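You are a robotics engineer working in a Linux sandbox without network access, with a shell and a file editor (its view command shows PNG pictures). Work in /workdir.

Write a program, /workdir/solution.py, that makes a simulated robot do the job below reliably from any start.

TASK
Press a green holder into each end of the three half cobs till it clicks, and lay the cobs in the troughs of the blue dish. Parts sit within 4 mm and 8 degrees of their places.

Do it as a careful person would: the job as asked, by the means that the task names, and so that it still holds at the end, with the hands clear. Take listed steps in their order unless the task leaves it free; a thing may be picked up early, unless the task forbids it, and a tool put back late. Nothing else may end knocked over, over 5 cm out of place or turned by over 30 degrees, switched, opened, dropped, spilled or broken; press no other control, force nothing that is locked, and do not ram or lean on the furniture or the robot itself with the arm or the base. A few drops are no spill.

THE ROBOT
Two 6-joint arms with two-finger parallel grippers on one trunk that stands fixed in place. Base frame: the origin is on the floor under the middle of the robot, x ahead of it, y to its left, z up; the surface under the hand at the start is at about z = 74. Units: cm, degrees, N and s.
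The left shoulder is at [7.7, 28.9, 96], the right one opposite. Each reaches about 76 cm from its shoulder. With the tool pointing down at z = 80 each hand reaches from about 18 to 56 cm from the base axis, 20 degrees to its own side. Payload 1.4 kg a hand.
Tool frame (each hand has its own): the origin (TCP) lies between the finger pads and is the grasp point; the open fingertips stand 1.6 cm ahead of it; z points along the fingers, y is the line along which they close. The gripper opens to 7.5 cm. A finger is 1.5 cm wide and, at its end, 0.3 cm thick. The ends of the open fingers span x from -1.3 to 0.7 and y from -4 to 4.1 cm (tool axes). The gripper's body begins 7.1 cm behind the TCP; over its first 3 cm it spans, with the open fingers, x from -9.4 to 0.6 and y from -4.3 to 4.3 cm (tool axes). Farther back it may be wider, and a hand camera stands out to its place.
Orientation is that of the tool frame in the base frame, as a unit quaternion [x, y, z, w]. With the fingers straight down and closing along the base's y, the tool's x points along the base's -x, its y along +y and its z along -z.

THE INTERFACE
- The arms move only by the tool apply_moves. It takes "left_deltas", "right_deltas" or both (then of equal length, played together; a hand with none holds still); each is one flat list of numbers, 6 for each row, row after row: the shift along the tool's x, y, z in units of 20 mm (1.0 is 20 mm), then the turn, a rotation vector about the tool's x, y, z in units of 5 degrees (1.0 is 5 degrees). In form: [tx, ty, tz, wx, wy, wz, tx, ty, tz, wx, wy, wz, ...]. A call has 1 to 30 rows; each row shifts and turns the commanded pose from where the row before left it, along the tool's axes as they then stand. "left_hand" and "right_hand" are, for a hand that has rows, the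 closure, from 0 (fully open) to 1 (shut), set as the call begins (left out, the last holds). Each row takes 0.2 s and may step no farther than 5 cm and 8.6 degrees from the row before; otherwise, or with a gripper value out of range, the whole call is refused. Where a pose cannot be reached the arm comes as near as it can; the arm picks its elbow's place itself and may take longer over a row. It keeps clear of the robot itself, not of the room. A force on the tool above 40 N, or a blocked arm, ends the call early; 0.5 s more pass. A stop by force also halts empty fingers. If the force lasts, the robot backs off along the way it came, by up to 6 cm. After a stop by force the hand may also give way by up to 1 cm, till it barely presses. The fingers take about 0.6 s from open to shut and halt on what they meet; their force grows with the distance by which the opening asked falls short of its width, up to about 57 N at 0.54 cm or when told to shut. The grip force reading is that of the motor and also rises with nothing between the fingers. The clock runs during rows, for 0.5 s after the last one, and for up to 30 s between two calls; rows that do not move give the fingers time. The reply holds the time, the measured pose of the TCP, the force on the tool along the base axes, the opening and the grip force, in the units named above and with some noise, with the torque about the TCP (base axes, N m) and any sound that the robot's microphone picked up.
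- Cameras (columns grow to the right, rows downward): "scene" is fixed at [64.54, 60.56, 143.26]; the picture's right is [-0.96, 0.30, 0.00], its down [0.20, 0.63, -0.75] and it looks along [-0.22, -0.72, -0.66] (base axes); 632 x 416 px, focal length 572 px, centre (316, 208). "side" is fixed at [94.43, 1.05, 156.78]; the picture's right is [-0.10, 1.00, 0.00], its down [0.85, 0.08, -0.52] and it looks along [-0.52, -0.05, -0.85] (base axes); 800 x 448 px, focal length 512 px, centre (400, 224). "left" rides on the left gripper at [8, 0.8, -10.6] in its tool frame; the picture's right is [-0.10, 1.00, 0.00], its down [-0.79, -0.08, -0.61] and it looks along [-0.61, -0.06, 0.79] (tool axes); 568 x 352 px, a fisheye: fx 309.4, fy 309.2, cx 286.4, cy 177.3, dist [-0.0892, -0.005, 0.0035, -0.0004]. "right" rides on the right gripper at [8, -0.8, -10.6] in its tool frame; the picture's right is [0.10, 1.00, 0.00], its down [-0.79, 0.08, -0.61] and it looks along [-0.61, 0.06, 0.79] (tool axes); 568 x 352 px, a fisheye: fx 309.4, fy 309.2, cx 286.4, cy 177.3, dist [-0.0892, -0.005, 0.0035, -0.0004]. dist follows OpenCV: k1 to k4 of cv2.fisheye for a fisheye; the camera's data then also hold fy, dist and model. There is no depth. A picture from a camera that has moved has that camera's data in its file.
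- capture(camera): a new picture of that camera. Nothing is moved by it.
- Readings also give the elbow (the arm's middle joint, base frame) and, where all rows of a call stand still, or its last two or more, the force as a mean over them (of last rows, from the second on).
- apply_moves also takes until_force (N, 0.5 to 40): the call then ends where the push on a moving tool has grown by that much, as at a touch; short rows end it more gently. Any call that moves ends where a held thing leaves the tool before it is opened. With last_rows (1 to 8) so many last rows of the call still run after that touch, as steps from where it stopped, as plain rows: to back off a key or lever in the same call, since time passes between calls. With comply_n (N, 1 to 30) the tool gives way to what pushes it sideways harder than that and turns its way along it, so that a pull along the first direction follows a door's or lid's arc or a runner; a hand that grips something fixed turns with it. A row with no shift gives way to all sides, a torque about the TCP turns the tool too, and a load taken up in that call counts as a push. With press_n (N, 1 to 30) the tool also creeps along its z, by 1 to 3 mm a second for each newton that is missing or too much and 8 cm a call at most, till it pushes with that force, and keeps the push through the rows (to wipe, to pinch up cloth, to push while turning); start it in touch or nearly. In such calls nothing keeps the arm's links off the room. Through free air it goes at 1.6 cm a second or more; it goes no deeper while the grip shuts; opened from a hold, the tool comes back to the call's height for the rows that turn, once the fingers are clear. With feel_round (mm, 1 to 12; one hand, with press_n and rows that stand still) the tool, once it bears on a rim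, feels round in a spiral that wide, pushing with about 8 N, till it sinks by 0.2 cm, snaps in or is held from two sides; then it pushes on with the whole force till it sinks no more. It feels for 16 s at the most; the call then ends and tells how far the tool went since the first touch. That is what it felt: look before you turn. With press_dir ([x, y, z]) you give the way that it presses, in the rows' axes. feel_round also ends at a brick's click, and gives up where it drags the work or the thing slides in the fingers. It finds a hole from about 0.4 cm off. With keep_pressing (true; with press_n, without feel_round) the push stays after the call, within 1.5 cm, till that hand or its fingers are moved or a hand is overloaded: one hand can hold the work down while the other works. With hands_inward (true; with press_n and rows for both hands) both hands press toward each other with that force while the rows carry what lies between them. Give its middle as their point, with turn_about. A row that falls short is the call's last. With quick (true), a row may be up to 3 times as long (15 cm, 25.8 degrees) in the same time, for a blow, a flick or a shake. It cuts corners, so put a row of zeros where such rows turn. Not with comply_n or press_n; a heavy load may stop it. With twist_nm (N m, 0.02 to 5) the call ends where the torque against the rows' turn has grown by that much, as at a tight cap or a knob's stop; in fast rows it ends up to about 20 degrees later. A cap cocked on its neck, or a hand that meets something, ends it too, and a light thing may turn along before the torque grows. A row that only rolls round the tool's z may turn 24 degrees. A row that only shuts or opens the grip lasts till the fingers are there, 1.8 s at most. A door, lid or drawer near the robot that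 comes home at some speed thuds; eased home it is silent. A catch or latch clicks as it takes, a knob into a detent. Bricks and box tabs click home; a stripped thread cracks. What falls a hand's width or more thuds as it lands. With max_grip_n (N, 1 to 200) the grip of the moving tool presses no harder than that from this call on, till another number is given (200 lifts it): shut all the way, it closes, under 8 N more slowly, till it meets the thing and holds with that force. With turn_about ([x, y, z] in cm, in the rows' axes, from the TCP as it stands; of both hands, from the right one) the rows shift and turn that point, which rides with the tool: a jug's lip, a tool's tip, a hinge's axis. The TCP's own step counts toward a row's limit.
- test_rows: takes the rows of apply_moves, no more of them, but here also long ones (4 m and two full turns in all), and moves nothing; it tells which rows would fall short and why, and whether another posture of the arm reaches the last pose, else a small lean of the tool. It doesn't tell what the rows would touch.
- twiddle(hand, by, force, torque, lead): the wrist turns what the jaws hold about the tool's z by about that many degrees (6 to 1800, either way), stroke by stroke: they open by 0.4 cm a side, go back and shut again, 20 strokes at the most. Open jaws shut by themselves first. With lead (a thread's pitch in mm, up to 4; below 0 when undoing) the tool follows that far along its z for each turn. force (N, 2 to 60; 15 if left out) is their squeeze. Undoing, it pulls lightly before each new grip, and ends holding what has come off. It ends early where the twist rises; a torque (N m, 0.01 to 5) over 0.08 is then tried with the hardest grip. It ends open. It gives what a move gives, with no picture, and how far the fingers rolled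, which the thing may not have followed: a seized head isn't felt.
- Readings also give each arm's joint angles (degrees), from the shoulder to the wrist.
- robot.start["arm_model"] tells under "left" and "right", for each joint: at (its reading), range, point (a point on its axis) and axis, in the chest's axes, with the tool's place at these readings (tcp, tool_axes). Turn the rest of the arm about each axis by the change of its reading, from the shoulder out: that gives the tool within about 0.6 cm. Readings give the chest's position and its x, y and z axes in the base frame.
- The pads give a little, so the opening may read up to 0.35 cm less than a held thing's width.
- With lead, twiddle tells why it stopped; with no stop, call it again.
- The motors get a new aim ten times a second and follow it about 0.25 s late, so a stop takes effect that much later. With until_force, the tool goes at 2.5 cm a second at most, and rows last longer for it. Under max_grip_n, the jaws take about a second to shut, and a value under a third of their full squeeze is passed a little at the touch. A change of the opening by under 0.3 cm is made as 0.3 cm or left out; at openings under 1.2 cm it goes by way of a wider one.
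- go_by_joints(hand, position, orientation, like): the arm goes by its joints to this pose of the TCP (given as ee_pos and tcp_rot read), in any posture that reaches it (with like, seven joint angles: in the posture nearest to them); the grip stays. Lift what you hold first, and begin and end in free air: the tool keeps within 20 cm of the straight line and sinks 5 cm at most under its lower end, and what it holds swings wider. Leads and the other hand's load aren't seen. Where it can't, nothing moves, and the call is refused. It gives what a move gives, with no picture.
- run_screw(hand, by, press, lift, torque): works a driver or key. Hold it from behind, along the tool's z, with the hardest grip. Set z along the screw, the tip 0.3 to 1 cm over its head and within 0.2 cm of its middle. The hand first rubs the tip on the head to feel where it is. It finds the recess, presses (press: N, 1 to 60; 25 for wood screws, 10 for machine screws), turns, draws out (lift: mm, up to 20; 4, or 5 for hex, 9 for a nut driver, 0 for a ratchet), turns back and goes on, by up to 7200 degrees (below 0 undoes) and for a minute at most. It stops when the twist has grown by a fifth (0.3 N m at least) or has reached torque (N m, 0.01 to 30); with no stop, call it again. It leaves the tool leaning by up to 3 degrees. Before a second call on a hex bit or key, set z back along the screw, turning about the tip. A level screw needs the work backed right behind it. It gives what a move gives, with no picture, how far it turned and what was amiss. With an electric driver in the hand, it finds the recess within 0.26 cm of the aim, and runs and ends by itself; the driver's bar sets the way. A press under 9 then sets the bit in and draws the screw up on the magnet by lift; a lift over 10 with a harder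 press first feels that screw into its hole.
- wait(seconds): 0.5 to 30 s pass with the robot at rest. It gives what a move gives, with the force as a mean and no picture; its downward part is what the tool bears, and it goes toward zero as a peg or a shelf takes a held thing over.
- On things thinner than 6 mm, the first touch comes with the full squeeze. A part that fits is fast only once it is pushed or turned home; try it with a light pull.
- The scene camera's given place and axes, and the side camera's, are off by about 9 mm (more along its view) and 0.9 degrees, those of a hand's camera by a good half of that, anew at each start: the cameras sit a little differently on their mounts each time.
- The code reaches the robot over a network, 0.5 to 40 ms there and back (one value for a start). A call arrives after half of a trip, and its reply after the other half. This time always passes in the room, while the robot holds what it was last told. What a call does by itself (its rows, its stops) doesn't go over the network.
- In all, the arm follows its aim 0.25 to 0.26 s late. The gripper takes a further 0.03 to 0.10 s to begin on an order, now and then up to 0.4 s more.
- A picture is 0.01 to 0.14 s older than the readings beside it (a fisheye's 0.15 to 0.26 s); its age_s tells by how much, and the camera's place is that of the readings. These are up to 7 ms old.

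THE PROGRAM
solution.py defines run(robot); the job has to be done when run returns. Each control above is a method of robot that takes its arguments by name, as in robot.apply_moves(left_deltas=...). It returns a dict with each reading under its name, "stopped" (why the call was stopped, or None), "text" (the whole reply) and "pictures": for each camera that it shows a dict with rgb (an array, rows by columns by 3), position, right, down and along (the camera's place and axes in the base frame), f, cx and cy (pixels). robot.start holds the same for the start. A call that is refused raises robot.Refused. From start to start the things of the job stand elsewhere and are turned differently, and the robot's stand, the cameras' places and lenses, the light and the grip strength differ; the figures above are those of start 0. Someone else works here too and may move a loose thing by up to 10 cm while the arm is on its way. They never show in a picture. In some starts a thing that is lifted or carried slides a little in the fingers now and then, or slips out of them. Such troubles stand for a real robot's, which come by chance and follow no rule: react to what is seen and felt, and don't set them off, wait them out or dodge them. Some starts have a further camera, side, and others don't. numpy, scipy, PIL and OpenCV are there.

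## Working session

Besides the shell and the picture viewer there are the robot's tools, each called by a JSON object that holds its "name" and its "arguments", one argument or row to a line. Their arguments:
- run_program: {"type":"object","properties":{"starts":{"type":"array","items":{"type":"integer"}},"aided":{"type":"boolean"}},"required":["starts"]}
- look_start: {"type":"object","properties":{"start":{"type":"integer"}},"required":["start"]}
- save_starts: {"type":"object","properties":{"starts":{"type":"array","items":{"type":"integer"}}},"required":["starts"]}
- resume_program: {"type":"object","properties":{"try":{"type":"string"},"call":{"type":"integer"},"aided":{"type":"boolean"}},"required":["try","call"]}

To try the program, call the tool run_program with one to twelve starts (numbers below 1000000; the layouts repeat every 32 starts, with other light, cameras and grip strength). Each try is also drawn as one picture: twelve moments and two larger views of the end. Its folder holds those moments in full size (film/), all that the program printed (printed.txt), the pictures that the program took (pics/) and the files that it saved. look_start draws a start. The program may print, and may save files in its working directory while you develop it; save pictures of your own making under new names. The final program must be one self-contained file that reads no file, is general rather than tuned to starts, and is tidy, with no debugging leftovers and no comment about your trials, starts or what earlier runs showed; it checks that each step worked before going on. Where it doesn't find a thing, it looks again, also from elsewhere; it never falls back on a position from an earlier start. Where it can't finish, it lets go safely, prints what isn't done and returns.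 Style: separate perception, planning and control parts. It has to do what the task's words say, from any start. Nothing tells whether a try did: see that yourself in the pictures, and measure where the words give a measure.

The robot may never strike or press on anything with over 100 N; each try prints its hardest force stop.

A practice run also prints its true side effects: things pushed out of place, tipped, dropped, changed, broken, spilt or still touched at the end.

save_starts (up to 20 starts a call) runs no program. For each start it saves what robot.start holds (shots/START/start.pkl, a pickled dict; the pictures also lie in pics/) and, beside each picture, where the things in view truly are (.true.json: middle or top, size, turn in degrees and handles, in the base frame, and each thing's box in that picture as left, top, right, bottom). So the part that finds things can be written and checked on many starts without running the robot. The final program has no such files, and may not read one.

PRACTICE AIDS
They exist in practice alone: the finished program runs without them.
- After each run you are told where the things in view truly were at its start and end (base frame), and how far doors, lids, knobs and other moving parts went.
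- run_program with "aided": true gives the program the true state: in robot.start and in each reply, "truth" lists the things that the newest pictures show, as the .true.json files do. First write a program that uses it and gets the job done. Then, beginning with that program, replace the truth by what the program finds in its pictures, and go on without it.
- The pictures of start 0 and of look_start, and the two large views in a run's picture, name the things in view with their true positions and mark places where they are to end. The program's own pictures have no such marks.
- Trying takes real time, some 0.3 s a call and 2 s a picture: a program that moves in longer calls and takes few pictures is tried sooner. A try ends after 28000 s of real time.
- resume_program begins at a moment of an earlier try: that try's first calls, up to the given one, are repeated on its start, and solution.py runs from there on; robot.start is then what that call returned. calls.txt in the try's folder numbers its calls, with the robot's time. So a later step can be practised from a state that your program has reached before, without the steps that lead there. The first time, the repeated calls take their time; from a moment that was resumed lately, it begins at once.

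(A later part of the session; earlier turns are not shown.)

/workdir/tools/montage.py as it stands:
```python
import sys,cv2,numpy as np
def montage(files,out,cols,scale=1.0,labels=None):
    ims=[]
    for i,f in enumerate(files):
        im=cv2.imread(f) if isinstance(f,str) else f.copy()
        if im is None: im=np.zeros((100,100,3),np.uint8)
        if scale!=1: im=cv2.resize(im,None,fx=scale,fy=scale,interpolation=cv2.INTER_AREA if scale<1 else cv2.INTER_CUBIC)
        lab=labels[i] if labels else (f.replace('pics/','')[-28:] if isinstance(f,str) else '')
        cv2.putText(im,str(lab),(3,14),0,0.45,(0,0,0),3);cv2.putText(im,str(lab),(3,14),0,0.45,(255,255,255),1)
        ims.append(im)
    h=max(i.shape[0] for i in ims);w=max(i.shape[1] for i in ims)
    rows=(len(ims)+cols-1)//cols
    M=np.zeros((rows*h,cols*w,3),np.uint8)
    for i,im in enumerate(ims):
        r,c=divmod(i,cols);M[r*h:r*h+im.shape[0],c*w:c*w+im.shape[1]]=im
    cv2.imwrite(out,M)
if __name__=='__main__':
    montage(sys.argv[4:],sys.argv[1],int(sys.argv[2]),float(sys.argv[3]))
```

```bash
cd /workdir && cat parts/p4_act.py
```

```text
# ======================================================================================
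# Control: moving the arms, and the steps of the job
# ======================================================================================

ROW_UNITS = np.r_[[2.0] * 3, [5 * DEG] * 3]
ROWS_PER_CALL = 30
ROW_TURN = 7.5 * DEG
FREE_PACE, CAREFUL_PACE = 3.2, 1.0      # cm for each row
NO_PUSH = np.zeros(3)
RAKE_FORCE = 1.8
SURE_OF_PIN = .5
MOST_TRIM = np.radians([1, 1, 1.3, 3.5, 3.5, 3.5])
CLOSE_GAP = 1.3                         # between pin and cob for the last look
POKES = np.array([(0, 0, 0), (0, 0, 0), (0, 0, .3), (0, 0, -.3), (0, .3, 0), (0, -.3, 0)])


class Driver:
    """Plays joint angles on the robot as rows, and keeps the scene's readings up to date."""

    def __init__(self, robot, scene):
        self.robot, self.scene = robot, scene
        self.aims = {arm: arm.readings for arm in scene.arms}       # what is commanded, as readings
        self.goals = {arm: arm.joints() for arm in scene.arms}      # the true joints that this is meant to give
        self.trims = {arm: np.zeros(6) for arm in scene.arms}       # what friction asks for on top
        self.adrift = []                                            # arms whose command is not exactly known

    def capture(self, camera):
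        return self.scene.picture(camera, self.robot.capture(camera=camera)['pictures'][camera])

    def give(self, arm, joints, push=NO_PUSH):
        """How far the joints yield to the load that the hand carries and to a push that it gives."""
        frames = arm.frames(joints)
        local, weight = (arm.load.pose.value[:3, 3], arm.load.kind.weight) if arm.load else (TIP, 0)
        return joint_torques(frames, transform(frames[-1], local[None])[..., 0, :], push + weight * UP) / STIFFNESS

    def aim(self, arm, joints, push=NO_PUSH):
        """The readings to command so that the joints truly stand at these angles while the hand pushes."""
        bend = FLEX_SHARE * (self.give(arm, joints, push) - self.give(arm, joints))
        aim = joints - arm.error(joints - arm.zero.value) + self.give(arm, joints, push) + bend + self.trims[arm]
        return np.clip(aim, JOINT_LOW, JOINT_HIGH)

    def rows(self, corners, pace):
        """Aims, one for each row, that lead the arms (arm -> aims) through their corners in step."""
        ways = {arm: np.r_[[self.aims[arm]], aims] for arm, aims in corners.items()}
        counts = 1
        for arm, way in ways.items():
            tools = link_frames(arm.nominal_root, np.linspace(way[:-1], way[1:], 9))[-1]
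            steps = inverse(tools[:-1]) @ tools[1:]
            turns = np.arccos(np.clip((np.trace(steps, axis1=-2, axis2=-1) - 2) / 2, -1, 1))
            need = np.maximum(np.linalg.norm(steps[..., :3, 3], axis=-1) / pace, turns / ROW_TURN).max(0) * 8
            counts = np.maximum(counts, np.ceil(need).astype(int))
        return {arm: np.concatenate([np.linspace(first, last, count + 1)[1:]
                                     for first, last, count in zip(way, way[1:], counts)]) for arm, way in ways.items()}

    def play(self, corners, pace=CAREFUL_PACE, **options):
        """Moves the arms through aims and lets them come to rest; returns what was heard."""
        paths = self.rows({arm: np.r_[aims, [aims[-1]] * 2] for arm, aims in corners.items()}, pace)
        count = len(next(iter(paths.values())))
        paths = {arm: paths.get(arm, np.tile(self.aims[arm], (count, 1))) for arm in self.scene.arms}
        heard = ''
        for first in range(0, count, ROWS_PER_CALL):
            stretches = {arm: path[first:first + ROWS_PER_CALL] for arm, path in paths.items()}
            for arm, aims in stretches.items():
                tools = link_frames(arm.nominal_root, np.r_[[self.aims[arm]], aims])[-1]
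                steps = [to_step(step) / ROW_UNITS for step in inverse(tools[:-1]) @ tools[1:]]
                options[arm.name + '_deltas'] = np.round(steps, 9).ravel().tolist()
            try:
                reply = self.robot.apply_moves(**options)
            except self.robot.Refused as refusal:
                self.goals = {arm: arm.joints() for arm in paths}
                raise Trouble(f'a move was refused: {refusal}') from refusal
            self.aims.update({arm: aims[-1] for arm, aims in stretches.items()})
            self.scene.read(reply)
            heard += ''.join(line for line in reply['text'].split('\n') if line.startswith('heard'))
            short = re.search(r'out of reach.*?row (\d+).*', reply['text'])
            if reply['stopped'] or short:
                for arm, aims in stretches.items():
                    self.take_over(arm, arm.readings if reply['stopped'] else aims[:int(short[1])][-1])
                self.adrift = [] if reply['stopped'] else list(paths)
                raise Trouble(reply['stopped'] or short[0])
        return heard

    def take_over(self, arm, aim):
        """Goes on from where a call has ended early: after a stop the robot aims at the pose that it has."""
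        self.aims[arm], self.goals[arm], self.trims[arm] = aim, arm.joints(), np.zeros(6)

    def anchor(self, arm):
        """Commands the pose that the arm has in free air as a whole, so that rows start from a known one again."""
        self.take_over(arm, self.aim(arm, arm.joints()))
        tool = link_frames(arm.nominal_root, self.aims[arm])[-1]
        try:
            self.scene.read(self.robot.go_by_joints(hand=arm.name, position=tool[:3, 3].tolist(),
                                                    orientation=Rotation.from_matrix(tool[:3, :3]).as_quat().tolist()))
            self.adrift.remove(arm)
        except self.robot.Refused as refusal:
            print('Trouble:', refusal)

    def follow(self, arm, corners, opening=None):
        """Goes through free air by the corners of a way, pausing at each so as not to cut it."""
        self.trims[arm] = np.zeros(6)
        if arm in self.adrift:
            self.anchor(arm)
        self.goals[arm] = corners[-1]
        options = {} if opening is None else {arm.name + '_hand': 1 - opening / FULL_OPENING}
        self.play({arm: np.repeat(self.aim(arm, np.array(corners)), 2, 0)[:-1]}, FREE_PACE, **options)
        if np.abs(arm.joints() - corners[-1]).max() > 7 * DEG:
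            self.goals[arm] = arm.joints()
            raise Trouble(f'the {arm.name} arm did not get to where it was sent')

    def line(self, arm, tool, push=NO_PUSH, pace=CAREFUL_PACE):
        """Takes the tool along a straight line."""
        start = arm.tool(self.goals[arm])
        step = to_step(inverse(start) @ tool)
        shares = np.linspace(0, 1, int(np.linalg.norm(step[:3]) / pace) + 2)[1:]
        joints = arm.solve(np.array([start @ from_step(share * step) for share in shares]))
        if arm.slack(joints).min() < -DEG:
            raise Trouble(f'the {arm.name} arm cannot go straight on')
        self.goals[arm] = joints[-1]
        return self.play({arm: self.aim(arm, joints, push)}, 1.3 * pace)

    def settle(self, arm, tolerance):
        """Trims the aim till the hand, in free air, stands at its goal in spite of the joints' friction."""
        goal = self.goals[arm]
        for leniency in np.linspace(1, 2.5, 8):
            miss = to_step(inverse(arm.tool()) @ arm.tool(goal))
            if np.linalg.norm(miss * (1, 1, 1, 5, 5, 5)) < tolerance * leniency:
                return
            self.trims[arm] = np.clip(self.trims[arm] + .6 * (goal - arm.joints()), -MOST_TRIM, MOST_TRIM)
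            self.play({arm: [self.aim(arm, goal)]})
        if np.linalg.norm((arm.tool() - arm.tool(goal))[:3, 3]) > .55:
            self.trims[arm] = np.zeros(6)
            raise Trouble(f'something is in the way of the {arm.name} hand')

    def grip(self, arm, opening):
        """Sets the fingers; at no opening they squeeze with their full force."""
        self.play({arm: [self.aims[arm]] * 3}, **{arm.name + '_hand': 1 - opening / FULL_OPENING})


class Press:
    """Pushes a holder and a cob together along their axis.

    The joints are soft, so each arm aims beyond its place by what they yield to the force.
    Places of the pin's tip are given from the mouth of the hole, with x pointing into it.
    """

    def __init__(self, driver, cob_arm, pin_arm, seat):
        self.driver, self.cob_arm, self.pin_arm = driver, cob_arm, pin_arm
        self.mouth = seat @ inverse(SEATED)
        self.axes = (cob_arm.load.place() @ self.mouth)[:3, :3]
        self.holding, self.start = driver.goals[cob_arm], pin_arm.tool(driver.goals[pin_arm])
        self.force, self.clicked = 0.0, False
        self.first = self.aimed = self.tip()

    def tip(self):
        """Where the tip is, allowing for the unread bend of the links."""
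        places = []
        for arm, force in ((self.cob_arm, -self.force), (self.pin_arm, self.force)):
            joints = arm.joints()
            bend = self.driver.give(arm, joints, force * self.axes[:, X]) - self.driver.give(arm, joints)
            places.append(arm.tool(joints - FLEX_SHARE * bend) @ arm.load.pose.value)
        return (inverse(places[0] @ self.mouth) @ places[1] @ shift(PIN_TIP))[:3, 3]

    def push(self, force, tip):
        """Aims at a force and a place of the tip; returns where that has got to."""
        driver = self.driver
        count = 3 + int(abs(force - self.force) / 2)
        pushes = np.linspace(self.force, force, count)[1:, None] * self.axes[:, X]
        moves = (np.linspace(self.aimed, tip, count)[1:] - self.first) @ self.axes.T
        pressing = self.pin_arm.solve(shift(*moves.T) @ self.start)
        self.force, self.aimed, driver.goals[self.pin_arm] = force, np.array(tip), pressing[-1]
        heard = driver.play({self.pin_arm: driver.aim(self.pin_arm, pressing, pushes),
                             self.cob_arm: driver.aim(self.cob_arm, self.holding, -pushes)})
        self.clicked |= 'snap' in heard or 'click' in heard
        return self.tip()

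    def taken_over(self):
        """The same press, begun anew from where the arms stand after a trouble."""
        if self.driver.goals[self.cob_arm] is self.holding:
            return self
        press = Press(self.driver, self.cob_arm, self.pin_arm, self.mouth @ SEATED)
        press.clicked = self.clicked
        return press

    def touch(self, offset):
        """Steps the tip onto the cob along the camera's line of sight, on which errors of distance do not matter."""
        camera = self.pin_arm.tool() @ self.driver.scene.cameras[self.pin_arm.name].value
        sight = ((self.pin_arm.load.place() @ shift(PIN_TIP))[:3, 3] - camera[:3, 3]) @ self.axes
        sight /= max(sight[X], np.linalg.norm(sight) * .7)
        trim = np.zeros(3)
        for depth in np.arange(-.9, 1, .3):
            tip = self.push(0, offset + depth * sight + trim)
            if depth > 0 and tip[X] < depth - .5:
                break
            trim += (offset + tip[X] * sight - tip) * (0, 1, 1)
        return tip

    def advance(self, force, origin):
        """Pushes on along the axis through a point."""
        tip = self.push(force, (np.clip(self.tip()[X] + .15, origin[X], PIN_DEPTH + .5), *origin[1:]))
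        if tip[X] > PIN_DEPTH + 1.3 or np.linalg.norm((tip - origin)[1:]) > .9 + force / 40:
            raise Trouble('the holder slid off the cob')
        return tip

    def enter(self, offset, most_force):
        """Feeds the pin in with a light push; False, with the pin drawn back, if it bears on the cob's face instead."""
        touched = self.touch(offset)
        for force in range(2, most_force + 1, 2):
            if self.advance(force, touched)[X] > touched[X] + .6 or self.clicked:
                return True
        self.push(0, touched)
        return self.push(0, touched - (CLOSE_GAP, 0, 0))[X] > touched[X] - .3

    def drive_home(self):
        entered = self.tip()
        while not self.clicked and self.force < PRESS_FORCE + 2:
            self.advance(self.force + 2, entered)
        self.push(0, self.tip())
        self.push(0, self.tip())

    def withdraw(self):
        """Draws the pin clear, pulling if the hole holds it; False if it sits fast."""
        stuck = self.push(0, self.tip())
        clear = (min(stuck[X], 0) - CLOSE_GAP, *stuck[1:])
        for force in range(0, -13, -2):
            if self.push(force, clear)[X] < clear[X] + .7:
                self.push(0, clear)
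                return True
        self.push(0, stuck)
        return False


class Job:
    """Decides from the state of the scene what comes next, does it, and checks it."""

    def __init__(self, robot):
        self.scene = Scene(robot.start)
        self.planner = Planner(self.scene)
        self.driver = Driver(robot, self.scene)
        self.surveyed = False
        self.hunts = 0          # in a row that left something missing
        self.reviews = 0        # of all places, when no next step was found

    # ---- moving about

    def make_way(self, arm, postures):
        """Sends the other arm aside if it is near any of the postures."""
        planner, other = self.planner, self.scene.other(arm)
        needed = [body for joints in postures for body in planner.reach_of(arm, joints)]
        if clearance(balls_of(planner.reach_of(other)), needed) < ARMS_APART:
            for place in planner.waiting_places(other, needed)[:6]:
                way = planner.route(other, place)
                if way is not None:
                    return self.driver.follow(other, way[1:])

    def travel(self, arm, goal, then=(), opening=None):
        """Brings the arm to a posture, with room for those that follow it."""
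        self.make_way(arm, [goal, *then])
        way = self.planner.route(arm, goal)
        if way is None:
            self.make_way(arm, [*np.linspace(arm.joints(), goal, 6), *then])
            way = self.planner.route(arm, goal)
        if way is None:
            raise Trouble(f'no free way for the {arm.name} arm')
        self.driver.follow(arm, way[1:], opening)

    def hover(self, arm, tool, opening=None):
        self.travel(arm, arm.solve(shift(z=HOVER) @ tool), [arm.solve(tool)], opening)

    def descend(self, arm, tool):
        for height, tolerance in ((.8, .1), (0, .12)):
            self.driver.line(arm, shift(z=height) @ tool)
            self.driver.settle(arm, tolerance)

    def rise(self, arm):
        """Lifts the hand straight up, as far as the arm allows."""
        tools = shift(z=np.linspace(0, HOVER, 11)) @ arm.tool(self.driver.goals[arm])
        able = np.cumprod(arm.slack(arm.solve(tools)) > 0).sum()
        if able > 1:
            self.driver.line(arm, tools[able - 1])

    # ---- looking

    def look(self, arm):
        picture = self.driver.capture(arm.name)
        self.scene.observe(picture)
        return picture

    def look_at(self, arm, target):
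        """A picture, in a list, of a point from a new side; none if the arm finds no such place."""
        posture = self.planner.view(arm, target)
< truncated lines 291-342 >
...elf.driver.capture(camera) for camera in scene.cameras]
        targets = [thing.place()[:3, 3] for thing in scene.missing if thing.place()[Z, 3] > TABLE][:2] * 2
        for target in [None, *targets, *scene.around_dish()]:
            if target is not None:
                pictures = pictures[-4:] + self.look_closer(target)
            scene.find(pictures)
            if not scene.missing:
                self.hunts = 0
                break
        scene.confirm(pictures, [])
        scene.map_patch()

    def look_for_pin(self, holder):
        holder.pin_looks += 1
        self.look_closer(holder.place()[:3, 3])

    def check_lying(self, arm, thing, tolerance=1.0):
        """Makes sure from close by that a thing lies where it is thought to."""
        scene = self.scene
        scene.unsettle(thing)
        pictures, matches = [], []
        for camera in [arm.name] + scene.fixed * (thing is scene.dish):
            pictures.append(self.driver.capture(camera))
            scene.observe(pictures[-1])
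            matches.append(thing.match)
        if not (all(not match < .5 for match in matches) if thing is scene.dish else matches[0] > .7):
            before = thing.place()
            scene.lose(thing)
            scene.find(pictures, [thing.kind])
            if thing in scene.missing or np.linalg.norm((thing.place() - before)[:3, 3]) > tolerance:
                raise Trouble(f'a {thing.kind.name} is not where it was')
            scene.observe(pictures[0])

    def check_held(self, arm, look=False):
        """Makes sure that the hand still holds its load; for a cob, or if asked, also sees how."""
        thing = arm.load
        if not arm.holds():
            raise Trouble(f'the {arm.name} hand does not hold its {thing.kind.name}')
        if look or thing.kind is COB:
            self.scene.observe_load(self.driver.capture(arm.name), thing)

    # ---- taking and leaving things

    def take(self, arm, thing, grip):
        scene, driver = self.scene, self.driver
        thing.failures += 1
        self.hover(arm, upright(thing.place()) @ grip.tool, grip.opening)
        before = thing.place()
        self.check_lying(arm, thing)
        if before[:3, X] @ thing.place()[:3, X] < 0:
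            if thing.kind is HOLDER:
                raise Trouble('the holder lies the other way round')
            scene.turn_round(thing)
        tool = upright(thing.place()) @ grip.tool
        if not np.isfinite(self.planner.rate(arm, tool[None], np.array([grip.opening]),
                                             self.planner.obstacles([thing]), leeway=True)[0]):
            raise Trouble(f'no room to grip the {thing.kind.name}')
        self.descend(arm, tool)
        driver.grip(arm, 0)
        scene.attach(thing, arm)
        thing.roll = inverse(upright(thing.place())) @ thing.place()
        self.rise(arm)
        self.check_held(arm)
        thing.failures -= 1

    def leave(self, arm, place):
        """Sets the load down at a place, and sees where it has come to lie."""
        scene, driver, thing = self.scene, self.driver, arm.load
        self.descend(arm, shift(z=.25) @ place @ inverse(thing.pose.value))
        driver.line(arm, place @ inverse(thing.pose.value), push=-.7 * thing.kind.weight * UP)
        scene.detach(arm)
        driver.grip(arm, release_opening(thing))
        self.rise(arm)
        self.check_lying(arm, thing)

    def carry(self, arm, place):
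        self.hover(arm, place @ inverse(arm.load.pose.value))
        self.check_held(arm)
        shunned = self.planner.shunned
        self.planner.shunned = shunned + arm.load.bodies(place)
        self.leave(arm, place)
        self.planner.shunned = shunned

    def set_aside(self, arm):
        """Puts the load down on a free spot of the table."""
        spots, gaps = self.planner.free_spots(arm.load)
        distances = np.linalg.norm(spots[:, :3, 3] - arm.load.place()[:3, 3], axis=1)
        place = self.planner.best_place(arm, spots[np.argsort(distances - 6 * gaps)[:600]] @ arm.load.roll)
        if place is None:
            raise Trouble(f'no room to put the {arm.load.kind.name} down')
        self.carry(arm, place)

    def rake(self, holder, arms):
        """Draws a holder that no grip reaches nearer, with the back of a finger; False if no arm can."""
        scene, driver = self.scene, self.driver
        rake = self.planner.rake(holder, arms)
        if rake is None:
            return False
        holder.failures += 1
        arm, pull, before = rake.arm, shift(*rake.pull), holder.place()
        driver.grip(arm, 3)
        self.travel(arm, arm.solve(shift(z=RAKE_HOVER) @ rake.tool), arm.solve(np.array([rake.tool, pull @ rake.tool])))
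        self.check_lying(arm, holder)
        tool = shift(*(holder.place() - before)[:3, 3]) @ rake.tool
        driver.grip(arm, 0)
        driver.line(arm, shift(z=.5) @ tool)
        driver.settle(arm, .15)
        for place, force in ((tool, RAKE_FORCE), (pull @ tool, RAKE_FORCE), (pull @ tool, 0)):
            driver.line(arm, place, push=-force * UP)
        scene.put(holder, shift(*.9 * rake.pull) @ holder.place())
        self.rise(arm)
        driver.grip(arm, 3)
        self.check_lying(arm, holder, np.inf)
        if np.linalg.norm((holder.place() - before)[:3, 3]) > 2:
            holder.failures -= 1
        return True

    def relay(self, thing, taker, grips, givers):
        """Moves a thing so that the taker can grip it, or nearer to that; False if no arm can."""
        move = self.planner.relay(thing, taker, grips, givers)
        if move:
            giver, grip, spot = move
            self.take(giver, thing, grip)
            self.carry(giver, spot @ thing.roll)
        return bool(move)

    def fetch_holder(self, taker, givers):
        """Brings one more holder to where the taker can grip it for pressing; False if none can be."""
        ready = [holder for holder, _ in self.planner.ready_holders(taker)]
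        others = sorted((holder for holder in self.scene.loose(HOLDER) if holder not in ready), key=lambda holder:
                        np.linalg.norm(holder.place()[:3, 3] - taker.root.value[:3, 3]) + 20 * holder.failures)
        return (any(self.relay(holder, taker, PRESS_GRIPS, givers) for holder in others)
                or any(self.rake(holder, givers) for holder in others if holder.failures < 8))

    # ---- pressing a holder in

    def line_up(self, cob_arm, pin_arm, seat):
        """Looks at cob and holder, and brings the pin onto the cob's axis, close before the hole."""
        for arm in (cob_arm, pin_arm):
            self.check_held(arm, look=True)
        target = cob_arm.load.place() @ seat @ shift(-PIN_DEPTH - CLOSE_GAP)
        self.driver.line(pin_arm, target @ inverse(pin_arm.load.pose.value))

    def insert(self, cob_arm, pin_arm, seat):
        """Finds the hole and presses the holder home; if that fails, the pin is drawn clear again."""
        self.line_up(cob_arm, pin_arm, seat)
        for offset in POKES:
            self.line_up(cob_arm, pin_arm, seat)
            press = Press(self.driver, cob_arm, pin_arm, seat)
            try:
                if not press.enter(offset, 12 if pin_arm.load.failures > 1 else 8):
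                    continue
                press.drive_home()
            except Trouble as trouble:
                print('Trouble:', trouble)
                if not (cob_arm.holds() and pin_arm.holds()):
                    return False
                press = press.taken_over()
            return press.clicked or not press.withdraw()
        return False

    def press(self, cob_arm, pin_arm):
        scene, driver = self.scene, self.driver
        cob, holder = cob_arm.load, pin_arm.load
        holder.failures += 1
        ends = [end for end in (-1, 1) if end not in cob.holders]
        found = self.planner.meeting(cob_arm, pin_arm, ends) or self.planner.meeting(cob_arm, pin_arm, ends, ANY_ROLL)
        if found is None:
            return self.set_aside(pin_arm if holder.failures < 3 else cob_arm)
        end, meeting = found
        apart = lambda: cob.place() @ meeting.seat @ shift(-STANDOFF) @ inverse(holder.pose.value)
        self.travel(cob_arm, cob_arm.solve(meeting.cob @ inverse(cob.pose.value)))
        way = self.planner.route(pin_arm, pin_arm.solve(apart()))
        if way is None:
            raise Trouble('no free way to the cob')
        driver.follow(pin_arm, way[1:])
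        seated = self.insert(cob_arm, pin_arm, meeting.seat)
        if seated:
            scene.join(cob, end, meeting.seat, pin_arm)
            driver.grip(pin_arm, 3.2)
        driver.line(pin_arm, apart())
        if not seated:
            raise Trouble('the holder did not click in')

    # ---- the whole job

    def lay(self, arm):
        scene, cob = self.scene, arm.load
        place = self.planner.laying_place(arm)
        if place is None:
            cob.failures += 1
            return self.set_aside(arm)
        local = inverse(scene.dish.place()) @ place
        self.hover(arm, place @ inverse(cob.pose.value))
        self.check_held(arm)
        self.check_lying(arm, scene.dish)
        cob.layings += 1
        self.leave(arm, scene.dish.place() @ local)

    def go_on(self, cob_arm):
        """The next step with the cob that an arm holds."""
        pin_arm = self.scene.other(cob_arm)
        if len(cob_arm.load.holders) == 2:
            self.lay(cob_arm)
        elif pin_arm.load:
            self.press(cob_arm, pin_arm)
        elif ready := self.planner.ready_holders(pin_arm):
            self.take(pin_arm, *ready[0])
        elif not self.fetch_holder(pin_arm, [pin_arm]):
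            self.set_aside(cob_arm)

    def gather(self):
        """The next step toward having all holders within reach of a grip; False if there is none."""
        scene, planner = self.scene, self.planner
        far = [holder for holder in planner.beyond_grip() if holder.failures < 8]
        free = [arm for arm in scene.arms if not arm.load]
        blockers = planner.blockers(far)
        for thing in blockers:
            takers = [(arm, grips) for arm, cob, grips in planner.jobs() if cob is thing][:2]
            takers += [(arm, PRESS_GRIPS if thing.kind is HOLDER else COB_GRIPS) for arm in scene.arms]
            if thing.failures < 4 and any(self.relay(thing, arm, grips, free) for arm, grips in takers):
                return True
        return any(self.bring_in(holder, free) for holder in far)

    def bring_in(self, holder, arms):
        """Moves a holder from a poor place: by a grip if that is easy or nothing else will do, or else by raking."""
        lift = lambda: any(self.relay(holder, taker, PRESS_GRIPS, arms) for taker in self.scene.arms)
        return self.planner.ease_of_grip(holder) > 0 and lift() or self.rake(holder, arms) or lift()

    def begin(self):
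        """The next step toward holding a cob, with holders ready for it; False if there is none."""
        for arm, cob, grips in self.planner.jobs():
            other = self.scene.other(arm)
            free = [hand for hand in self.scene.arms if not hand.load]
            ready = len(self.planner.ready_holders(other)) + bool(other.load)
            direct = self.planner.grips(arm, cob, grips)
            if arm.load:
                self.set_aside(arm)
            elif ready + len(cob.holders) < 2 and self.fetch_holder(other, free):
                pass
            elif not ready and len(cob.holders) < 2:
                continue
            elif direct:
                self.take(arm, cob, direct[min(cob.failures, len(direct) - 1)])
            elif not self.relay(cob, arm, grips, free):
                continue
            return True
        return False

    def step(self):
        """Does the next thing; False when nothing is left to do."""
        scene = self.scene
        for thing in [thing for thing in scene.things if thing.arm is None and thing.misses >= 2]:
            scene.lose(thing)
        cob_arms = [arm for arm in scene.arms if arm.load and arm.load.kind is COB]
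        unsure = [holder for holder in scene.loose(HOLDER) if holder.pin_votes < SURE_OF_PIN and holder.pin_looks < 4]
        if not self.surveyed:
            self.survey()
        elif scene.missing and self.hunts < 2:
            self.hunt()
        elif unsure:
            self.look_for_pin(unsure[0])
        elif cob_arms:
            self.go_on(cob_arms[0])
        elif not (self.gather() or self.begin()):
            return self.review()
        return True

    def clear_hands(self):
        for arm in self.scene.arms:
            if arm.load:
                self.set_aside(arm)
            self.to_rest(arm)

    def review(self):
        """Frees the hands and takes a last look; True if there is something to look for or to put right."""
        scene = self.scene
        self.clear_hands()
        self.look_round()
        doubtful = [thing for thing in scene.loose(HOLDER) + scene.loose(COB)
                    if thing.misses >= 2 or thing.kind is HOLDER or not scene.is_done(thing)]
        if self.reviews >= 3 or not (doubtful or scene.lacks(COB)):
            return False
        self.reviews, self.hunts = self.reviews + 1, 0
        for thing in doubtful:
            scene.lose(thing)
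        return True

    def recover(self):
        """Notes what the hands have lost, gets them clear of the table, and looks whether things have moved."""
        scene = self.scene
        for arm in scene.arms:
            if arm.load and not arm.holds():
                opening = release_opening(arm.load)
                scene.lose(arm.load)
                self.driver.grip(arm, max(opening, arm.opening))
            if arm.tool()[Z, 3] < TABLE + HOVER:
                self.rise(arm)
        self.look_round()

    def persist(self, step, most_steps):
        """Repeats a step, and recovers from troubles, till it returns False; True if it came to that."""
        in_a_row = 0
        for _ in range(most_steps):
            try:
                if in_a_row:
                    self.recover()
                if not step():
                    return True
                in_a_row = 0
            except Trouble as trouble:
                print('Trouble:', trouble)
                in_a_row += 1
                if in_a_row > 8:
                    break
        return False

    def report(self):
        scene = self.scene
        faults = [f'a cob has {len(cob.holders)} of its 2 holders and lies {scene.misfit(cob)[0]:.1f} cm off a trough'
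                  for cob in scene.things if cob.kind is COB and not scene.is_done(cob)]
        faults += [f'a {thing.kind.name} was not found' for thing in scene.missing]
        print('Not done: ' + '; '.join(faults) if faults else 'Done.')

    def run(self):
        if not self.persist(self.step, 90) and self.surveyed:
            self.persist(self.clear_hands, 5)
        self.report()


def run(robot):
    Job(robot).run()
```

```bash
cd /workdir && cut -c1-330 runs/022_start5/log.txt | sed -n 1,140p
```

```text
1 t0 survey
   things d10[57. -2.] c11[30. -4.] c12[46. 14.] c13[58. 23.] h14[44. -9.]v3.0 h15[ 46. -22.]v0.7 h16[ 35. -16.]v1.4 h17[66.  6.]v1.9 h18[75. 13.]v0.3 h19[68. 17.]v0.5 missing []
43 t76 take L h17[66.  6.] slant-35/open3.6/sc-1.9
   lying 44 holder m0.97 v2.40  true-est [-0.28  1.03  0.  ] 
   attach [0.65 1.94] t-35.6
53 t91 carry L
   lying 60 holder m0.95 v2.63  true-est [-0.49  0.6  -0.  ] 
61 t104 take L c13[59. 23.] slant30/open6.6/sc2.6
   lying 62 cob m1.00   true-est [-0.77  0.83 -0.05] 
   attach [-0.38  0.49] t29.9
   held 70 cob m0.81 w4.46 [-0.55  0.73] t30.7  true-est [-0.87  0.68  0.06] hole [3.3 4.9]
71 t124 carry L
   held 72 cob m0.72 w4.46 [-0.58  0.78] t30.7  true-est [-0.67  0.46  0.05] hole [3.1 1.3]
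   lying 80 cob m0.83   true-est [-0.57  0.6   0.05] 
81 t138 rake h19[68. 17.]
   lying 83 holder m1.00 v0.77  true-est [-0.64  0.83 -0.  ] 
   lying 92 holder m1.00 v0.80  true-est [-0.75  0.68 -0.  ] 
93 t162 take L h19[57. 19.] slant0/open3.6/sc1.4
   lying 94 holder m1.00 v0.83  true-est [-0.71  0.66 -0.  ] 
   attach [0.03 1.36] t-0.1
102 t176 carry L
   lying 111 holder m1.00 v0.87  true-est [-0.73  0.68  0.  ] 
112 t189 rake h18[75. 13.]
   lying 115 holder m0.77 v0.49  true-est [-0.13  1.34  0.  ] 
   lying 124 holder m1.00 v0.54  true-est [-0.69  0.68 -0.  ] 
125 t214 take R c11[30. -4.] slant30/open6.6/sc3.2
   lying 126 cob m0.97   true-est [-0.54  0.5  -0.04] 
   attach [-0.28  0.72] t-29.9
   held 133 cob m0.77 w4.46 [-0.44  0.96] t-30.4  true-est [-0.43  0.27  0.12] hole [0.4 3.2]
134 t228 take L h19[49.  8.] slant20/open4.0/sc3.2
   lying 137 holder m1.00 v0.87  true-est [-0.73  0.66 -0.  ] 
   attach [-0.35  1.13] t20.2
   held 143 holder m1.00 w1.70 [-0.35  1.13] t20.2  true-est [-0.65  0.65  0.02] hole other mnan
144 t250 press R L
   held 146 cob m0.57 w4.46 [-0.55  1.14] t-30.8  true-est [-0.73  0.56  0.16] hole [-0.7  4.1] other mnan
   held 147 holder m0.92 w1.70 [-0.3   1.11] t20.2  true-est [-0.55  0.37 -0.05] hole [-0.6  0.2] other m0.88
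   held 149 cob m0.74 w4.46 [-0.48  1.02] t-30.4  true-est [-0.61  0.56  0.01] hole [-0.8  3.9] other m1.00
   held 150 holder m0.92 w1.70 [-0.32  1.14] t20.1  true-est [-0.56  0.53 -0.06] hole [1.2 2.4] other mnan
   ! 165 heard: snap
   push 0:-0.89(0.2,0.4) 0:-0.52(0.0,0.4) 0:-0.29(-0.1,0.2) 0:0.02(0.1,-0.0) 0:0.26(0.1,-0.3) 0:0.47(0.0,-0.2) 0:0.54(-0.0,-0.3) 2:0.74(-0.0,-0.2) 4:1.02 6:1.52(-0.1,-0.0) 8:1.66(-0.2,-0.0) 10:1.79(-0.2,-0.0) 12:1.86(-0.2,-0.0) 14:2.32(-0.3,-0.1) 0:2.18(-0.1,-0.1) 0:2.17(-0.1,-0.1)
170 t291 take L h17[39. -0.] slant20/open4.0/sc3.1
   lying 172 holder m1.00 v3.12  true-est [-0.6   0.56 -0.02] 
   attach [-0.37  1.22] t20.0
   held 179 holder m1.00 w1.70 [-0.37  1.22] t20.0  true-est [-0.65  0.58 -0.1 ] hole other mnan
180 t309 press R L
   held 183 cob m0.68 w4.46 [-0.51  1.04] t-30.3  true-est [-0.4   0.36  0.02] hole other mnan
   held 184 holder m0.80 w1.70 [-0.3   1.21] t20.2  true-est [-0.62  0.45  0.03] hole [0.1 2.2] other m1.00
   held 186 cob m0.70 w4.46 [-0.49  1.01] t-30.0  true-est [-0.45  0.4  -0.03] hole other mnan
   held 187 holder m0.86 w1.70 [-0.3   1.21] t20.4  true-est [-0.63  0.6   0.06] hole [-1.   0.7] other mnan
   ! 203 heard: snap
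   push 0:-0.74(0.1,0.5) 0:-0.48(-0.0,0.2) 0:-0.15(-0.0,0.1) 0:0.17(0.0,-0.1) 0:0.31(-0.0,-0.3) 0:0.82(0.0,-0.2) 0:0.94(-0.0,-0.2) 2:1.09(-0.0,-0.2) 4:1.18(-0.1,-0.2) 6:1.81(-0.1,-0.2) 8:1.92(-0.1,-0.2) 10:1.98(-0.1,-0.3) 12:2.02(-0.1,-0.3) 14:2.03(-0.2,-0.4) 16:2.57(-0.2,-0.4) 0:2.58(0.0,-0.1) 0:2.53(0.1,-0.0)
208 t355 lay R
   held 209 cob m0.74 w4.46 [-0.47  1.  ] t-30.0  true-est [-0.6   0.56  0.02] hole
   lying 212 dish m0.90   true-est [-0.47  0.84 -0.04] 
   lying 222 cob m1.00   true-est [-0.49  0.82 -0.05] misfit 0.05 0.9
223 t374 take R h14[44. -9.] slant0/open3.6/sc3.0
   lying 224 holder m0.98 v4.44  true-est [-0.41  0.6   0.  ] 
   attach [-0.25  0.81] t0.1
231 t388 carry R
   lying 239 holder m0.98 v4.48  true-est [-0.46  0.67  0.  ] 
240 t402 take R c13[37.  5.] slant30/open6.6/sc3.2
   lying 242 cob mnan   true-est [-16.35   6.96   0.75] 
Trouble: a cob is not where it was
243 t409 recover
247 t409 hunt
   things d10[57. -2.] c11[62. -7.] c12[46. 14.] h14[43. -9.]v5.0 h15[ 46. -21.]v0.5 h16[ 35. -16.]v2.1 h18[65. 17.]v1.3 c13[30. -3.] missing []
253 t417 take R c12[46. 14.] slant30/open6.6/sc2.5
   lying 255 cob m1.00   true-est [-0.65  0.63 -0.05] 
   attach [-0.34  0.66] t30.0
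   held 263 cob m0.84 w4.46 [-0.44  0.69] t30.6  true-est [-0.76  0.61 -0.08] hole [2.3 5.7]
264 t435 take L h14[43. -9.] slant27/open4.0/sc3.2
   lying 266 holder m1.00 v5.06  true-est [-0.42  0.67 -0.01] 
   attach [-0.35  1.23] t27.6
   held 273 holder m1.00 w1.72 [-0.35  1.23] t27.6  true-est [-0.58  0.75 -0.01] hole other mnan
280 t464 press R L
   held 283 cob m0.61 w4.46 [-0.54  0.83] t30.6  true-est [-0.56  0.58  0.08] hole [0.1 4.5] other mnan
   held 284 holder m0.91 w1.72 [-0.29  1.19] t27.3  true-est [-0.61  0.6   0.04] hole [0.3 2.1] other mnan
   held 286 cob m0.61 w4.46 [-0.54  0.83] t30.7  true-est [-0.56  0.59  0.07] hole [0.3 4.1] other mnan
   held 287 holder m0.89 w1.72 [-0.25  1.14] t27.3  true-est [-0.54  0.54 -0.03] hole [-0.4  1.6] other mnan
   ! 302 heard: snap
   push 0:-0.90(-0.1,0.5) 0:-0.68(0.1,0.3) 0:-0.29(0.1,0.1) 0:0.01(-0.0,0.1) 0:0.28(-0.0,-0.1) 0:0.48(-0.0,-0.2) 0:0.51(-0.0,-0.3) 2:0.61 4:0.99 6:1.44 8:1.57(-0.1,-0.1) 10:1.61(-0.1,-0.1) 12:1.68(-0.2,-0.1) 14:2.25(-0.2,-0.1) 0:2.13(-0.1,-0.0) 0:2.12(-0.1,-0.0)
307 t504 take L h18[65. 17.] slant40/open4.0/sc1.4
   lying 308 holder m1.00 v1.35  true-est [-0.54  1.12 -0.01] 
   attach [-0.26  1.45] t40.1
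   held 315 holder m1.00 w1.72 [-0.26  1.45] t40.1  true-est [-0.62  1.15 -0.13] hole other mnan
316 t520 press R L
   held 318 cob m0.60 w4.46 [-0.55  0.85] t30.7  true-est [-0.29  0.2   0.07] hole other mnan
   held 319 holder m0.61 w1.72 [0.08 1.59] t55.3  true-est [-0.09  0.97  0.58] hole [-1.9 -0.2] other mnan
   held 321 cob m0.61 w4.46 [-0.55  0.84] t30.5  true-est [-0.36  0.27  0.  ] hole other mnan
   held 322 holder m0.51 w1.72 [0.07 1.6 ] t55.4  true-est [-0.2   1.12  0.48] hole other m1.00
   push 0:-0.83(-0.2,0.1) 0:-0.65(-0.1,0.2) 0:-0.24(-0.0,0.0) 0:-0.04(0.0,-0.2) 0:0.30(-0.0,0.1) 0:0.57(-0.0,-0.1) 0:0.86(0.0,-0.0) 2:0.94 4:0.96 6:0.93(-0.1,-0.1) 8:0.94(-0.2,-0.1) 0:0.79(-0.0,-0.1) 0:-0.27(-0.1,-0.2)
   held 337 cob m0.61 w4.46 [-0.55  0.83] t30.5  true-est [-0.33  0.29 -0.05] hole other mnan
   held 338 holder m0.57 w1.72 [0.07 1.61] t55.6  true-est [-0.14  1.11  0.56] hole other m1.00
   push 0:-1.02(-0.1,0.3) 0:-0.68(-0.0,0.2) 0:-0.41(-0.1,0.1) 0:-0.11(-0.1,-0.1) 0:0.13(0.0,-0.2) 0:0.48(0.0,-0.0) 0:0.72(-0.1,-0.0) 2:0.93(-0.1,0.1) 4:0.96(-0.2,0.1) 6:0.93(-0.2,0.1) 8:0.97(-0.2,0.0) 0:0.84(-0.1,0.0) 0:-0.33(-0.1,-0.0)
   held 353 cob m0.61 w4.46 [-0.55  0.83] t30.4  true-est [-0.35  0.31 -0.01] hole other mnan
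   held 354 holder m0.57 w1.72 [0.05 1.65] t55.7  true-est [-0.21  1.09  0.59] hole other m0.97
   push 0:-0.95(-0.2,0.6) 0:-0.75(0.0,0.4) 0:-0.55(0.1,0.3) 0:-0.27(-0.1,0.3) 0:0.07(-0.0,0.3) 0:0.40(-0.1,0.3) 0:0.63(-0.0,0.2) 2:0.97(-0.0,0.4) 4:1.00(-0.1,0.3) 6:1.04(-0.1,0.3) 8:1.06(-0.1,0.3) 0:0.66(-0.0,0.2) 0:-0.61(0.0,0.2)
   held 369 cob m0.61 w4.46 [-0.55  0.82] t30.4  true-est [-0.36  0.32 -0.09] hole other mnan
   held 370 holder m0.63 w1.72 [0.03 1.69] t55.6  true-est [-0.19  1.2   0.56] hole other m0.78
   push 0:-1.10(-0.0,-0.1) 0:-0.81(-0.2,-0.0) 0:-0.55(0.1,-0.2) 0:-0.28(-0.1,-0.3) 0:-0.05(-0.0,-0.5) 0:0.35(0.0,-0.1) 0:0.70(-0.1,-0.3) 2:1.04 4:1.04(-0.2,-0.1) 6:1.09(-0.2,-0.1) 8:1.06(-0.2,-0.2) 0:0.62(-0.2,-0.1) 0:-0.62(-0.1,-0.1)
   held 385 cob m0.65 w4.46 [-0.56  0.82] t30.3  true-est [-0.37  0.34 -0.05] hole other mnan
   held 386 holder m0.69 w1.72 [0.01 1.73] t55.8  true-est [-0.26  1.2   0.57] hole other m0.84
   push 0:-1.00(0.1,0.2) 0:-0.83(0.4,-0.0) 0:-0.54(0.4,0.1) 0:-0.17(0.2,0.1) 0:0.02(0.4,-0.0) 0:0.35(0.2,-0.2) 0:0.69(0.3,0.2) 2:1.07(0.4,0.3) 4:1.13(0.3,0.3) 6:1.15(0.3,0.3) 8:1.13(0.3,0.3) 0:0.59(0.2,0.2) 0:-0.71(0.2,0.1)
   held 401 cob m0.62 w4.46 [-0.56  0.82] t30.3  true-est [-0.4   0.28 -0.  ] hole other mnan
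   held 402 holder m0.69 w1.72 [0.   1.75] t55.7  true-est [-0.24  1.28  0.52] hole other m0.78
   push 0:-1.13(-0.2,-0.1) 0:-0.84(-0.4,0.2) 0:-0.50(-0.4,0.2) 0:-0.14(-0.3,0.1) 0:0.11(-0.3,-0.0) 0:0.40(-0.3,-0.1) 0:0.71(-0.4,0.1) 2:1.15(-0.4,0.2) 4:1.18(-0.5,0.2) 6:1.20(-0.5,0.1) 8:1.20(-0.5,0.1) 0:0.77(-0.4,0.2) 0:-0.54(-0.3,0.3)
Trouble: the holder did not click in
418 t660 recover
422 t660 press R L
   held 424 cob m0.71 w4.46 [-0.55  0.81] t30.3  true-est [-0.32  0.39 -0.03] hole other mnan
   held 425 holder m0.58 w1.72 [0.17 1.48] t55.6  true-est [-0.11  0.89  0.51] hole other m0.75
   held 427 cob m0.71 w4.46 [-0.55  0.81] t30.2  true-est [-0.31  0.37 -0.01] hole other mnan
   held 428 holder m0.64 w1.72 [0.17 1.48] t55.5  true-est [-0.19  1.    0.53] hole other m0.81
   push 0:-1.02(-0.0,0.1) 0:-0.71(0.1,-0.0) 0:-0.45(-0.0,0.1) 0:-0.12(0.0,0.1) 0:0.21(-0.1,-0.1) 0:0.53(-0.0,-0.0) 0:0.68(0.0,-0.0) 2:0.83 4:0.85 6:0.86 8:0.88 10:0.89 12:0.89 0:0.44(0.1,-0.4) 0:-0.78(0.1,-0.4)
   held 445 cob m0.68 w4.46 [-0.55  0.8 ] t30.2  true-est [-0.28  0.24 -0.03] hole other mnan
   held 446 holder m0.67 w1.72 [0.18 1.48] t55.6  true-est [-0.07  0.92  0.51] hole other m1.00
   push 0:-0.77(-0.1,0.3) 0:-0.52(-0.2,0.3) 0:-0.16(-0.1,0.0) 0:0.03(0.0,-0.1) 0:0.26(-0.0,-0.1) 0:0.65(0.0,0.1) 0:0.80(-0.1,-0.0) 2:0.82 4:0.85 6:0.87(-0.2,-0.0) 8:0.86(-0.2,-0.1) 10:0.90(-0.2,-0.1) 12:0.90(-0.2,-0.1) 0:0.80(-0.1,0.2) 0:-0.47(-0.1,0.1)
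   held 463 cob m0.64 w4.46 [-0.54  0.8 ] t30.2  true-est [-0.26  0.29  0.02] hole other mnan
   held 464 holder m0.64 w1.72 [0.18 1.48] t55.7  true-est [-0.12  0.87  0.51] hole other m0.82
   push 0:-0.98(-0.2,0.4) 0:-0.70(-0.0,0.4) 0:-0.37(0.0,0.3) 0:-0.15(-0.1,0.3) 0:0.12(-0.0,0.3) 0:0.47(0.0,0.3) 0:0.79(-0.1,0.3) 2:0.85(-0.2,0.3) 4:0.85(-0.2,0.3) 6:0.81(-0.2,0.2) 8:0.83(-0.2,0.2) 10:0.88(-0.2,0.2) 12:0.91(-0.3,0.1) 0:0.73(-0.2,0.3) 0:-0.42(-0.1,0.2)
   held 481 cob m0.72 w4.46 [-0.54  0.8 ] t30.2  true-est [-0.32  0.28  0.02] hole other mnan
   held 482 holder m0.64 w1.72 [0.18 1.48] t55.7  true-est [-0.09  0.97  0.56] hole other m0.79
   push 0:-0.90(-0.1,0.1) 0:-0.52(0.0,-0.1) 0:-0.18(-0.1,-0.2) 0:-0.02(-0.0,-0.5) 0:0.31(-0.0,-0.2) 0:0.62(-0.1,-0.3) 0:0.75(-0.1,-0.4) 2:0.78(-0.1,-0.4) 4:0.80(-0.2,-0.4) 6:0.79(-0.2,-0.5) 8:0.78(-0.2,-0.5) 10:0.80(-0.2,-0.5) 12:0.82(-0.2,-0.5) 0:0.75(-0.1,-0.3) 0:-0.40(-0.1,-0.3)
   held 499 cob m0.71 w4.46 [-0.54  0.8 ] t30.2  true-est [-0.34  0.33 -0.07] hole other mnan
   held 500 holder m0.64 w1.72 [0.18 1.48] t55.7  true-est [-0.06  0.92  0.51] hole other m1.00
   push 0:-0.99(-0.0,0.3) 0:-0.82(0.3,-0.0) 0:-0.48(0.3,0.2) 0:-0.17(0.3,0.0) 0:0.08(0.3,-0.1) 0:0.41(0.2,-0.0) 0:0.71(0.2,0.1) 2:0.73 4:0.79 6:0.79 8:0.80 10:0.81 12:0.83 0:0.69(0.1,0.1) 0:-0.48(0.1,0.2)
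   held 517 cob m0.65 w4.46 [-0.54  0.8 ] t30.2  true-est [-0.36  0.37 -0.05] hole other mnan
   held 518 holder m0.64 w1.72 [0.18 1.48] t55.7  true-est [-0.06  0.88  0.52] hole other m0.78
   push 0:-1.09(-0.3,-0.1) 0:-0.77(-0.4,0.4) 0:-0.40(-0.4,0.3) 0:-0.14(-0.3,-0.1) 0:0.17(-0.3,-0.2) 0:0.37(-0.3,-0.0) 0:0.68(-0.4,0.0) 2:0.82(-0.4,0.0) 4:0.79(-0.5,0.0) 6:0.76(-0.4,-0.0) 8:0.81(-0.5,0.0) 10:0.79(-0.5,-0.0) 12:0.82(-0.6,-0.1) 0:0.66(-0.4,0.2) 0:-0.60(-0.3,0.0)
Trouble: the holder did not click in
536 t813 recover
540 t813 press R L
   held 542 cob m0.65 w4.46 [-0.53  0.78] t30.2  true-est [-0.35  0.44 -0.02] hole other mnan
   held 543 holder m0.64 w1.72 [0.2  1.45] t55.7  true-est [-0.19  0.95  0.53] hole other m0.74
   held 545 cob m0.64 w4.46 [-0.53  0.79] t30.2  true-est [-0.34  0.43 -0.03] hole other mnan
   held 546 holder m0.69 w1.72 [0.2  1.45] t55.7  true-est [-0.2   1.02  0.52] hole other m0.78
   push 0:-1.06(-0.0,-0.1) 0:-0.76(-0.0,0.1) 0:-0.43(0.1,-0.1) 0:-0.11(-0.0,0.1) 0:0.07(-0.0,-0.1) 0:0.39(-0.0,0.0) 0:0.60(0.1,-0.0) 2:0.75 4:0.77 6:0.81 8:0.81 10:0.79 12:0.81(-0.0,-0.2) 0:0.35(0.1,-0.3) 0:-0.78(0.1,-0.3)
   held 563 cob m0.64 w4.46 [-0.53  0.79] t30.1  true-est [-0.25  0.37 -0.04] hole other mnan
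   held 564 holder m0.67 w1.72 [0.2  1.45] t55.7  true-est [-0.11  0.93  0.45] hole other m1.00
   push 0:-0.86(-0.1,0.3) 0:-0.65(0.0,0.1) 0:-0.38(0.1,-0.0) 0:0.01(-0.1,0.1) 0:0.25(-0.0,0.0) 0:0.50(0.0,-0.1) 0:0.66(-0.0,-0.0) 2:0.69 4:0.72 6:0.72 8:0.76(-0.2,-0.1) 10:0.78(-0.2,-0.1) 12:0.79(-0.2,-0.1) 0:0.51(-0.0,0.2) 0:-0.65(0.1,0.2)
```

```bash
cd /workdir && cat tools/replay.py; cut -c1-200 runs/022_start5/log.txt | grep -v "push\|held" | sed -n 75,130p
```

```text
"""Replays a recorded try through the code that made it (or other code), up to a call."""
import sys,pickle,runpy,io,contextlib,numpy as np,cv2
sys.path.insert(0,'/workdir/tools')
from montage import montage
np.set_printoptions(precision=2,suppress=True,linewidth=220)
class Stop(BaseException): pass
def decode(d): return dict(d,pictures={c:dict(p,rgb=cv2.imdecode(p['rgb'],1)) for c,p in d['pictures'].items()})
def record(run): return pickle.load(open(f'/workdir/runs/{run}/rec.pkl','rb'))
class Replay:
    class Refused(Exception): pass
    def __init__(s,run,stop): s.log=record(run);s.start=decode(s.log[0][2]);s.n=0;s.stop=stop
    def __getattr__(s,name):
        def f(**k):
            if s.n>=min(s.stop,len(s.log)-1): raise Stop
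            s.n+=1;assert s.log[s.n][0]==name,(s.n,name);return decode(s.log[s.n][2])
        return f
def replay(run,stop,code=None,hook=None):
    G={};f=code or f'/workdir/runs/{run}/solution.py';exec(compile(open(f).read(),f,'exec'),G);r=Replay(run,stop);job=G['Job'](r);job.shots={}
    cap=job.driver.capture
    def capture(c):
        p=cap(c);p.n=r.n;p.rgb=decode(r.log[r.n][2])['pictures'][c]['rgb'];p.truth=r.log[r.n][2].get('truth');job.shots[r.n]=p;return p
    job.driver.capture=capture
    if hook: hook(job,r,G)
    try: job.run()
    except Stop: pass
    return job,r,G
def draw(G,sc,p,S=2,crop=None):
    im=cv2.resize(np.ascontiguousarray((255*(p.rgb[...,::-1]/255.)**.7).astype(np.uint8)),None,fx=S,fy=S,interpolation=cv2.INTER_CUBIC);tf=G['transform']
    _,tools=sc.place_robot(p)
    for thing,kind,place,slopes,screen in sc.marks(p,tools):
        c=p.contour(kind,place)
        if c is None: continue
        local,u,n,_=c;vis=p.within(u)&G['on_outline'](kind,local)&~G['hidden'](p.pose[:3,3],tf(place,local),screen,.12);off,ok=p.edges(kind,u,n,3)
        for a,v,o,k in zip(u,vis,off,ok):
            if v: cv2.circle(im,tuple(((a+.5)*S-.5).round().astype(int)),1,(255,0,255) if k and abs(o)<1.5 else (0,0,255),-1)
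        for x in {'holder':[4],'cob':[-5.5,5.5]}.get(kind.name,[]): cv2.drawMarker(im,tuple(((p.pixels(tf(place,np.array([[x,0,0.]])))[0]+.5)*S-.5).clip(-9,9999).round().astype(int)),(255,255,0),0,7)
    return im if crop is None else im[crop[1]*S:crop[3]*S,crop[0]*S:crop[2]*S]
def shots(run,ns,S=2,crop=None,code=None):
    out=[]
    def hook(job,r,G):
        ob=job.scene.observe
        def observe(p):
            ob(p)
            if p.n in ns and p.n==r.n and p.n not in [o[0] for o in out]: out.append((p.n,draw(G,job.scene,p,S,crop)))
        job.scene.observe=observe
    res=replay(run,max(ns),code,hook);return [o[1] for o in out],res
Trouble: the holder did not click in
891 t1275 recover
895 t1275 press R L
   ! 961 stopped in row 5 (right hand): the arm was blocked; the commanded pose is now the measured one
Trouble: stopped in row 5 (right hand): the arm was blocked; the commanded pose is now the measured one
Trouble: the holder did not click in
968 t1377 recover
972 t1377 press R L
Trouble: the holder slid off the cob
Trouble: the holder did not click in
1028 t1450 recover
1032 t1450 press R L
Trouble: the holder slid off the cob
Trouble: the holder did not click in
1088 t1524 recover
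1092 t1524 press R L
Trouble: the holder slid off the cob
Trouble: the holder did not click in
1148 t1597 set_aside L
Trouble: no room to put the holder down
1148 t1597 recover
1152 t1597 set_aside L
Trouble: no room to put the holder down
1152 t1597 recover
1156 t1597 set_aside L
Trouble: no room to put the holder down
1156 t1597 recover
1160 t1597 set_aside L
Trouble: no room to put the holder down
1160 t1597 recover
1164 t1597 set_aside L
Trouble: no room to put the holder down
Not done: a cob has 1 of its 2 holders and lies 9.4 cm off a trough; a cob has 0 of its 2 holders and lies 20.7 cm off a trough
```

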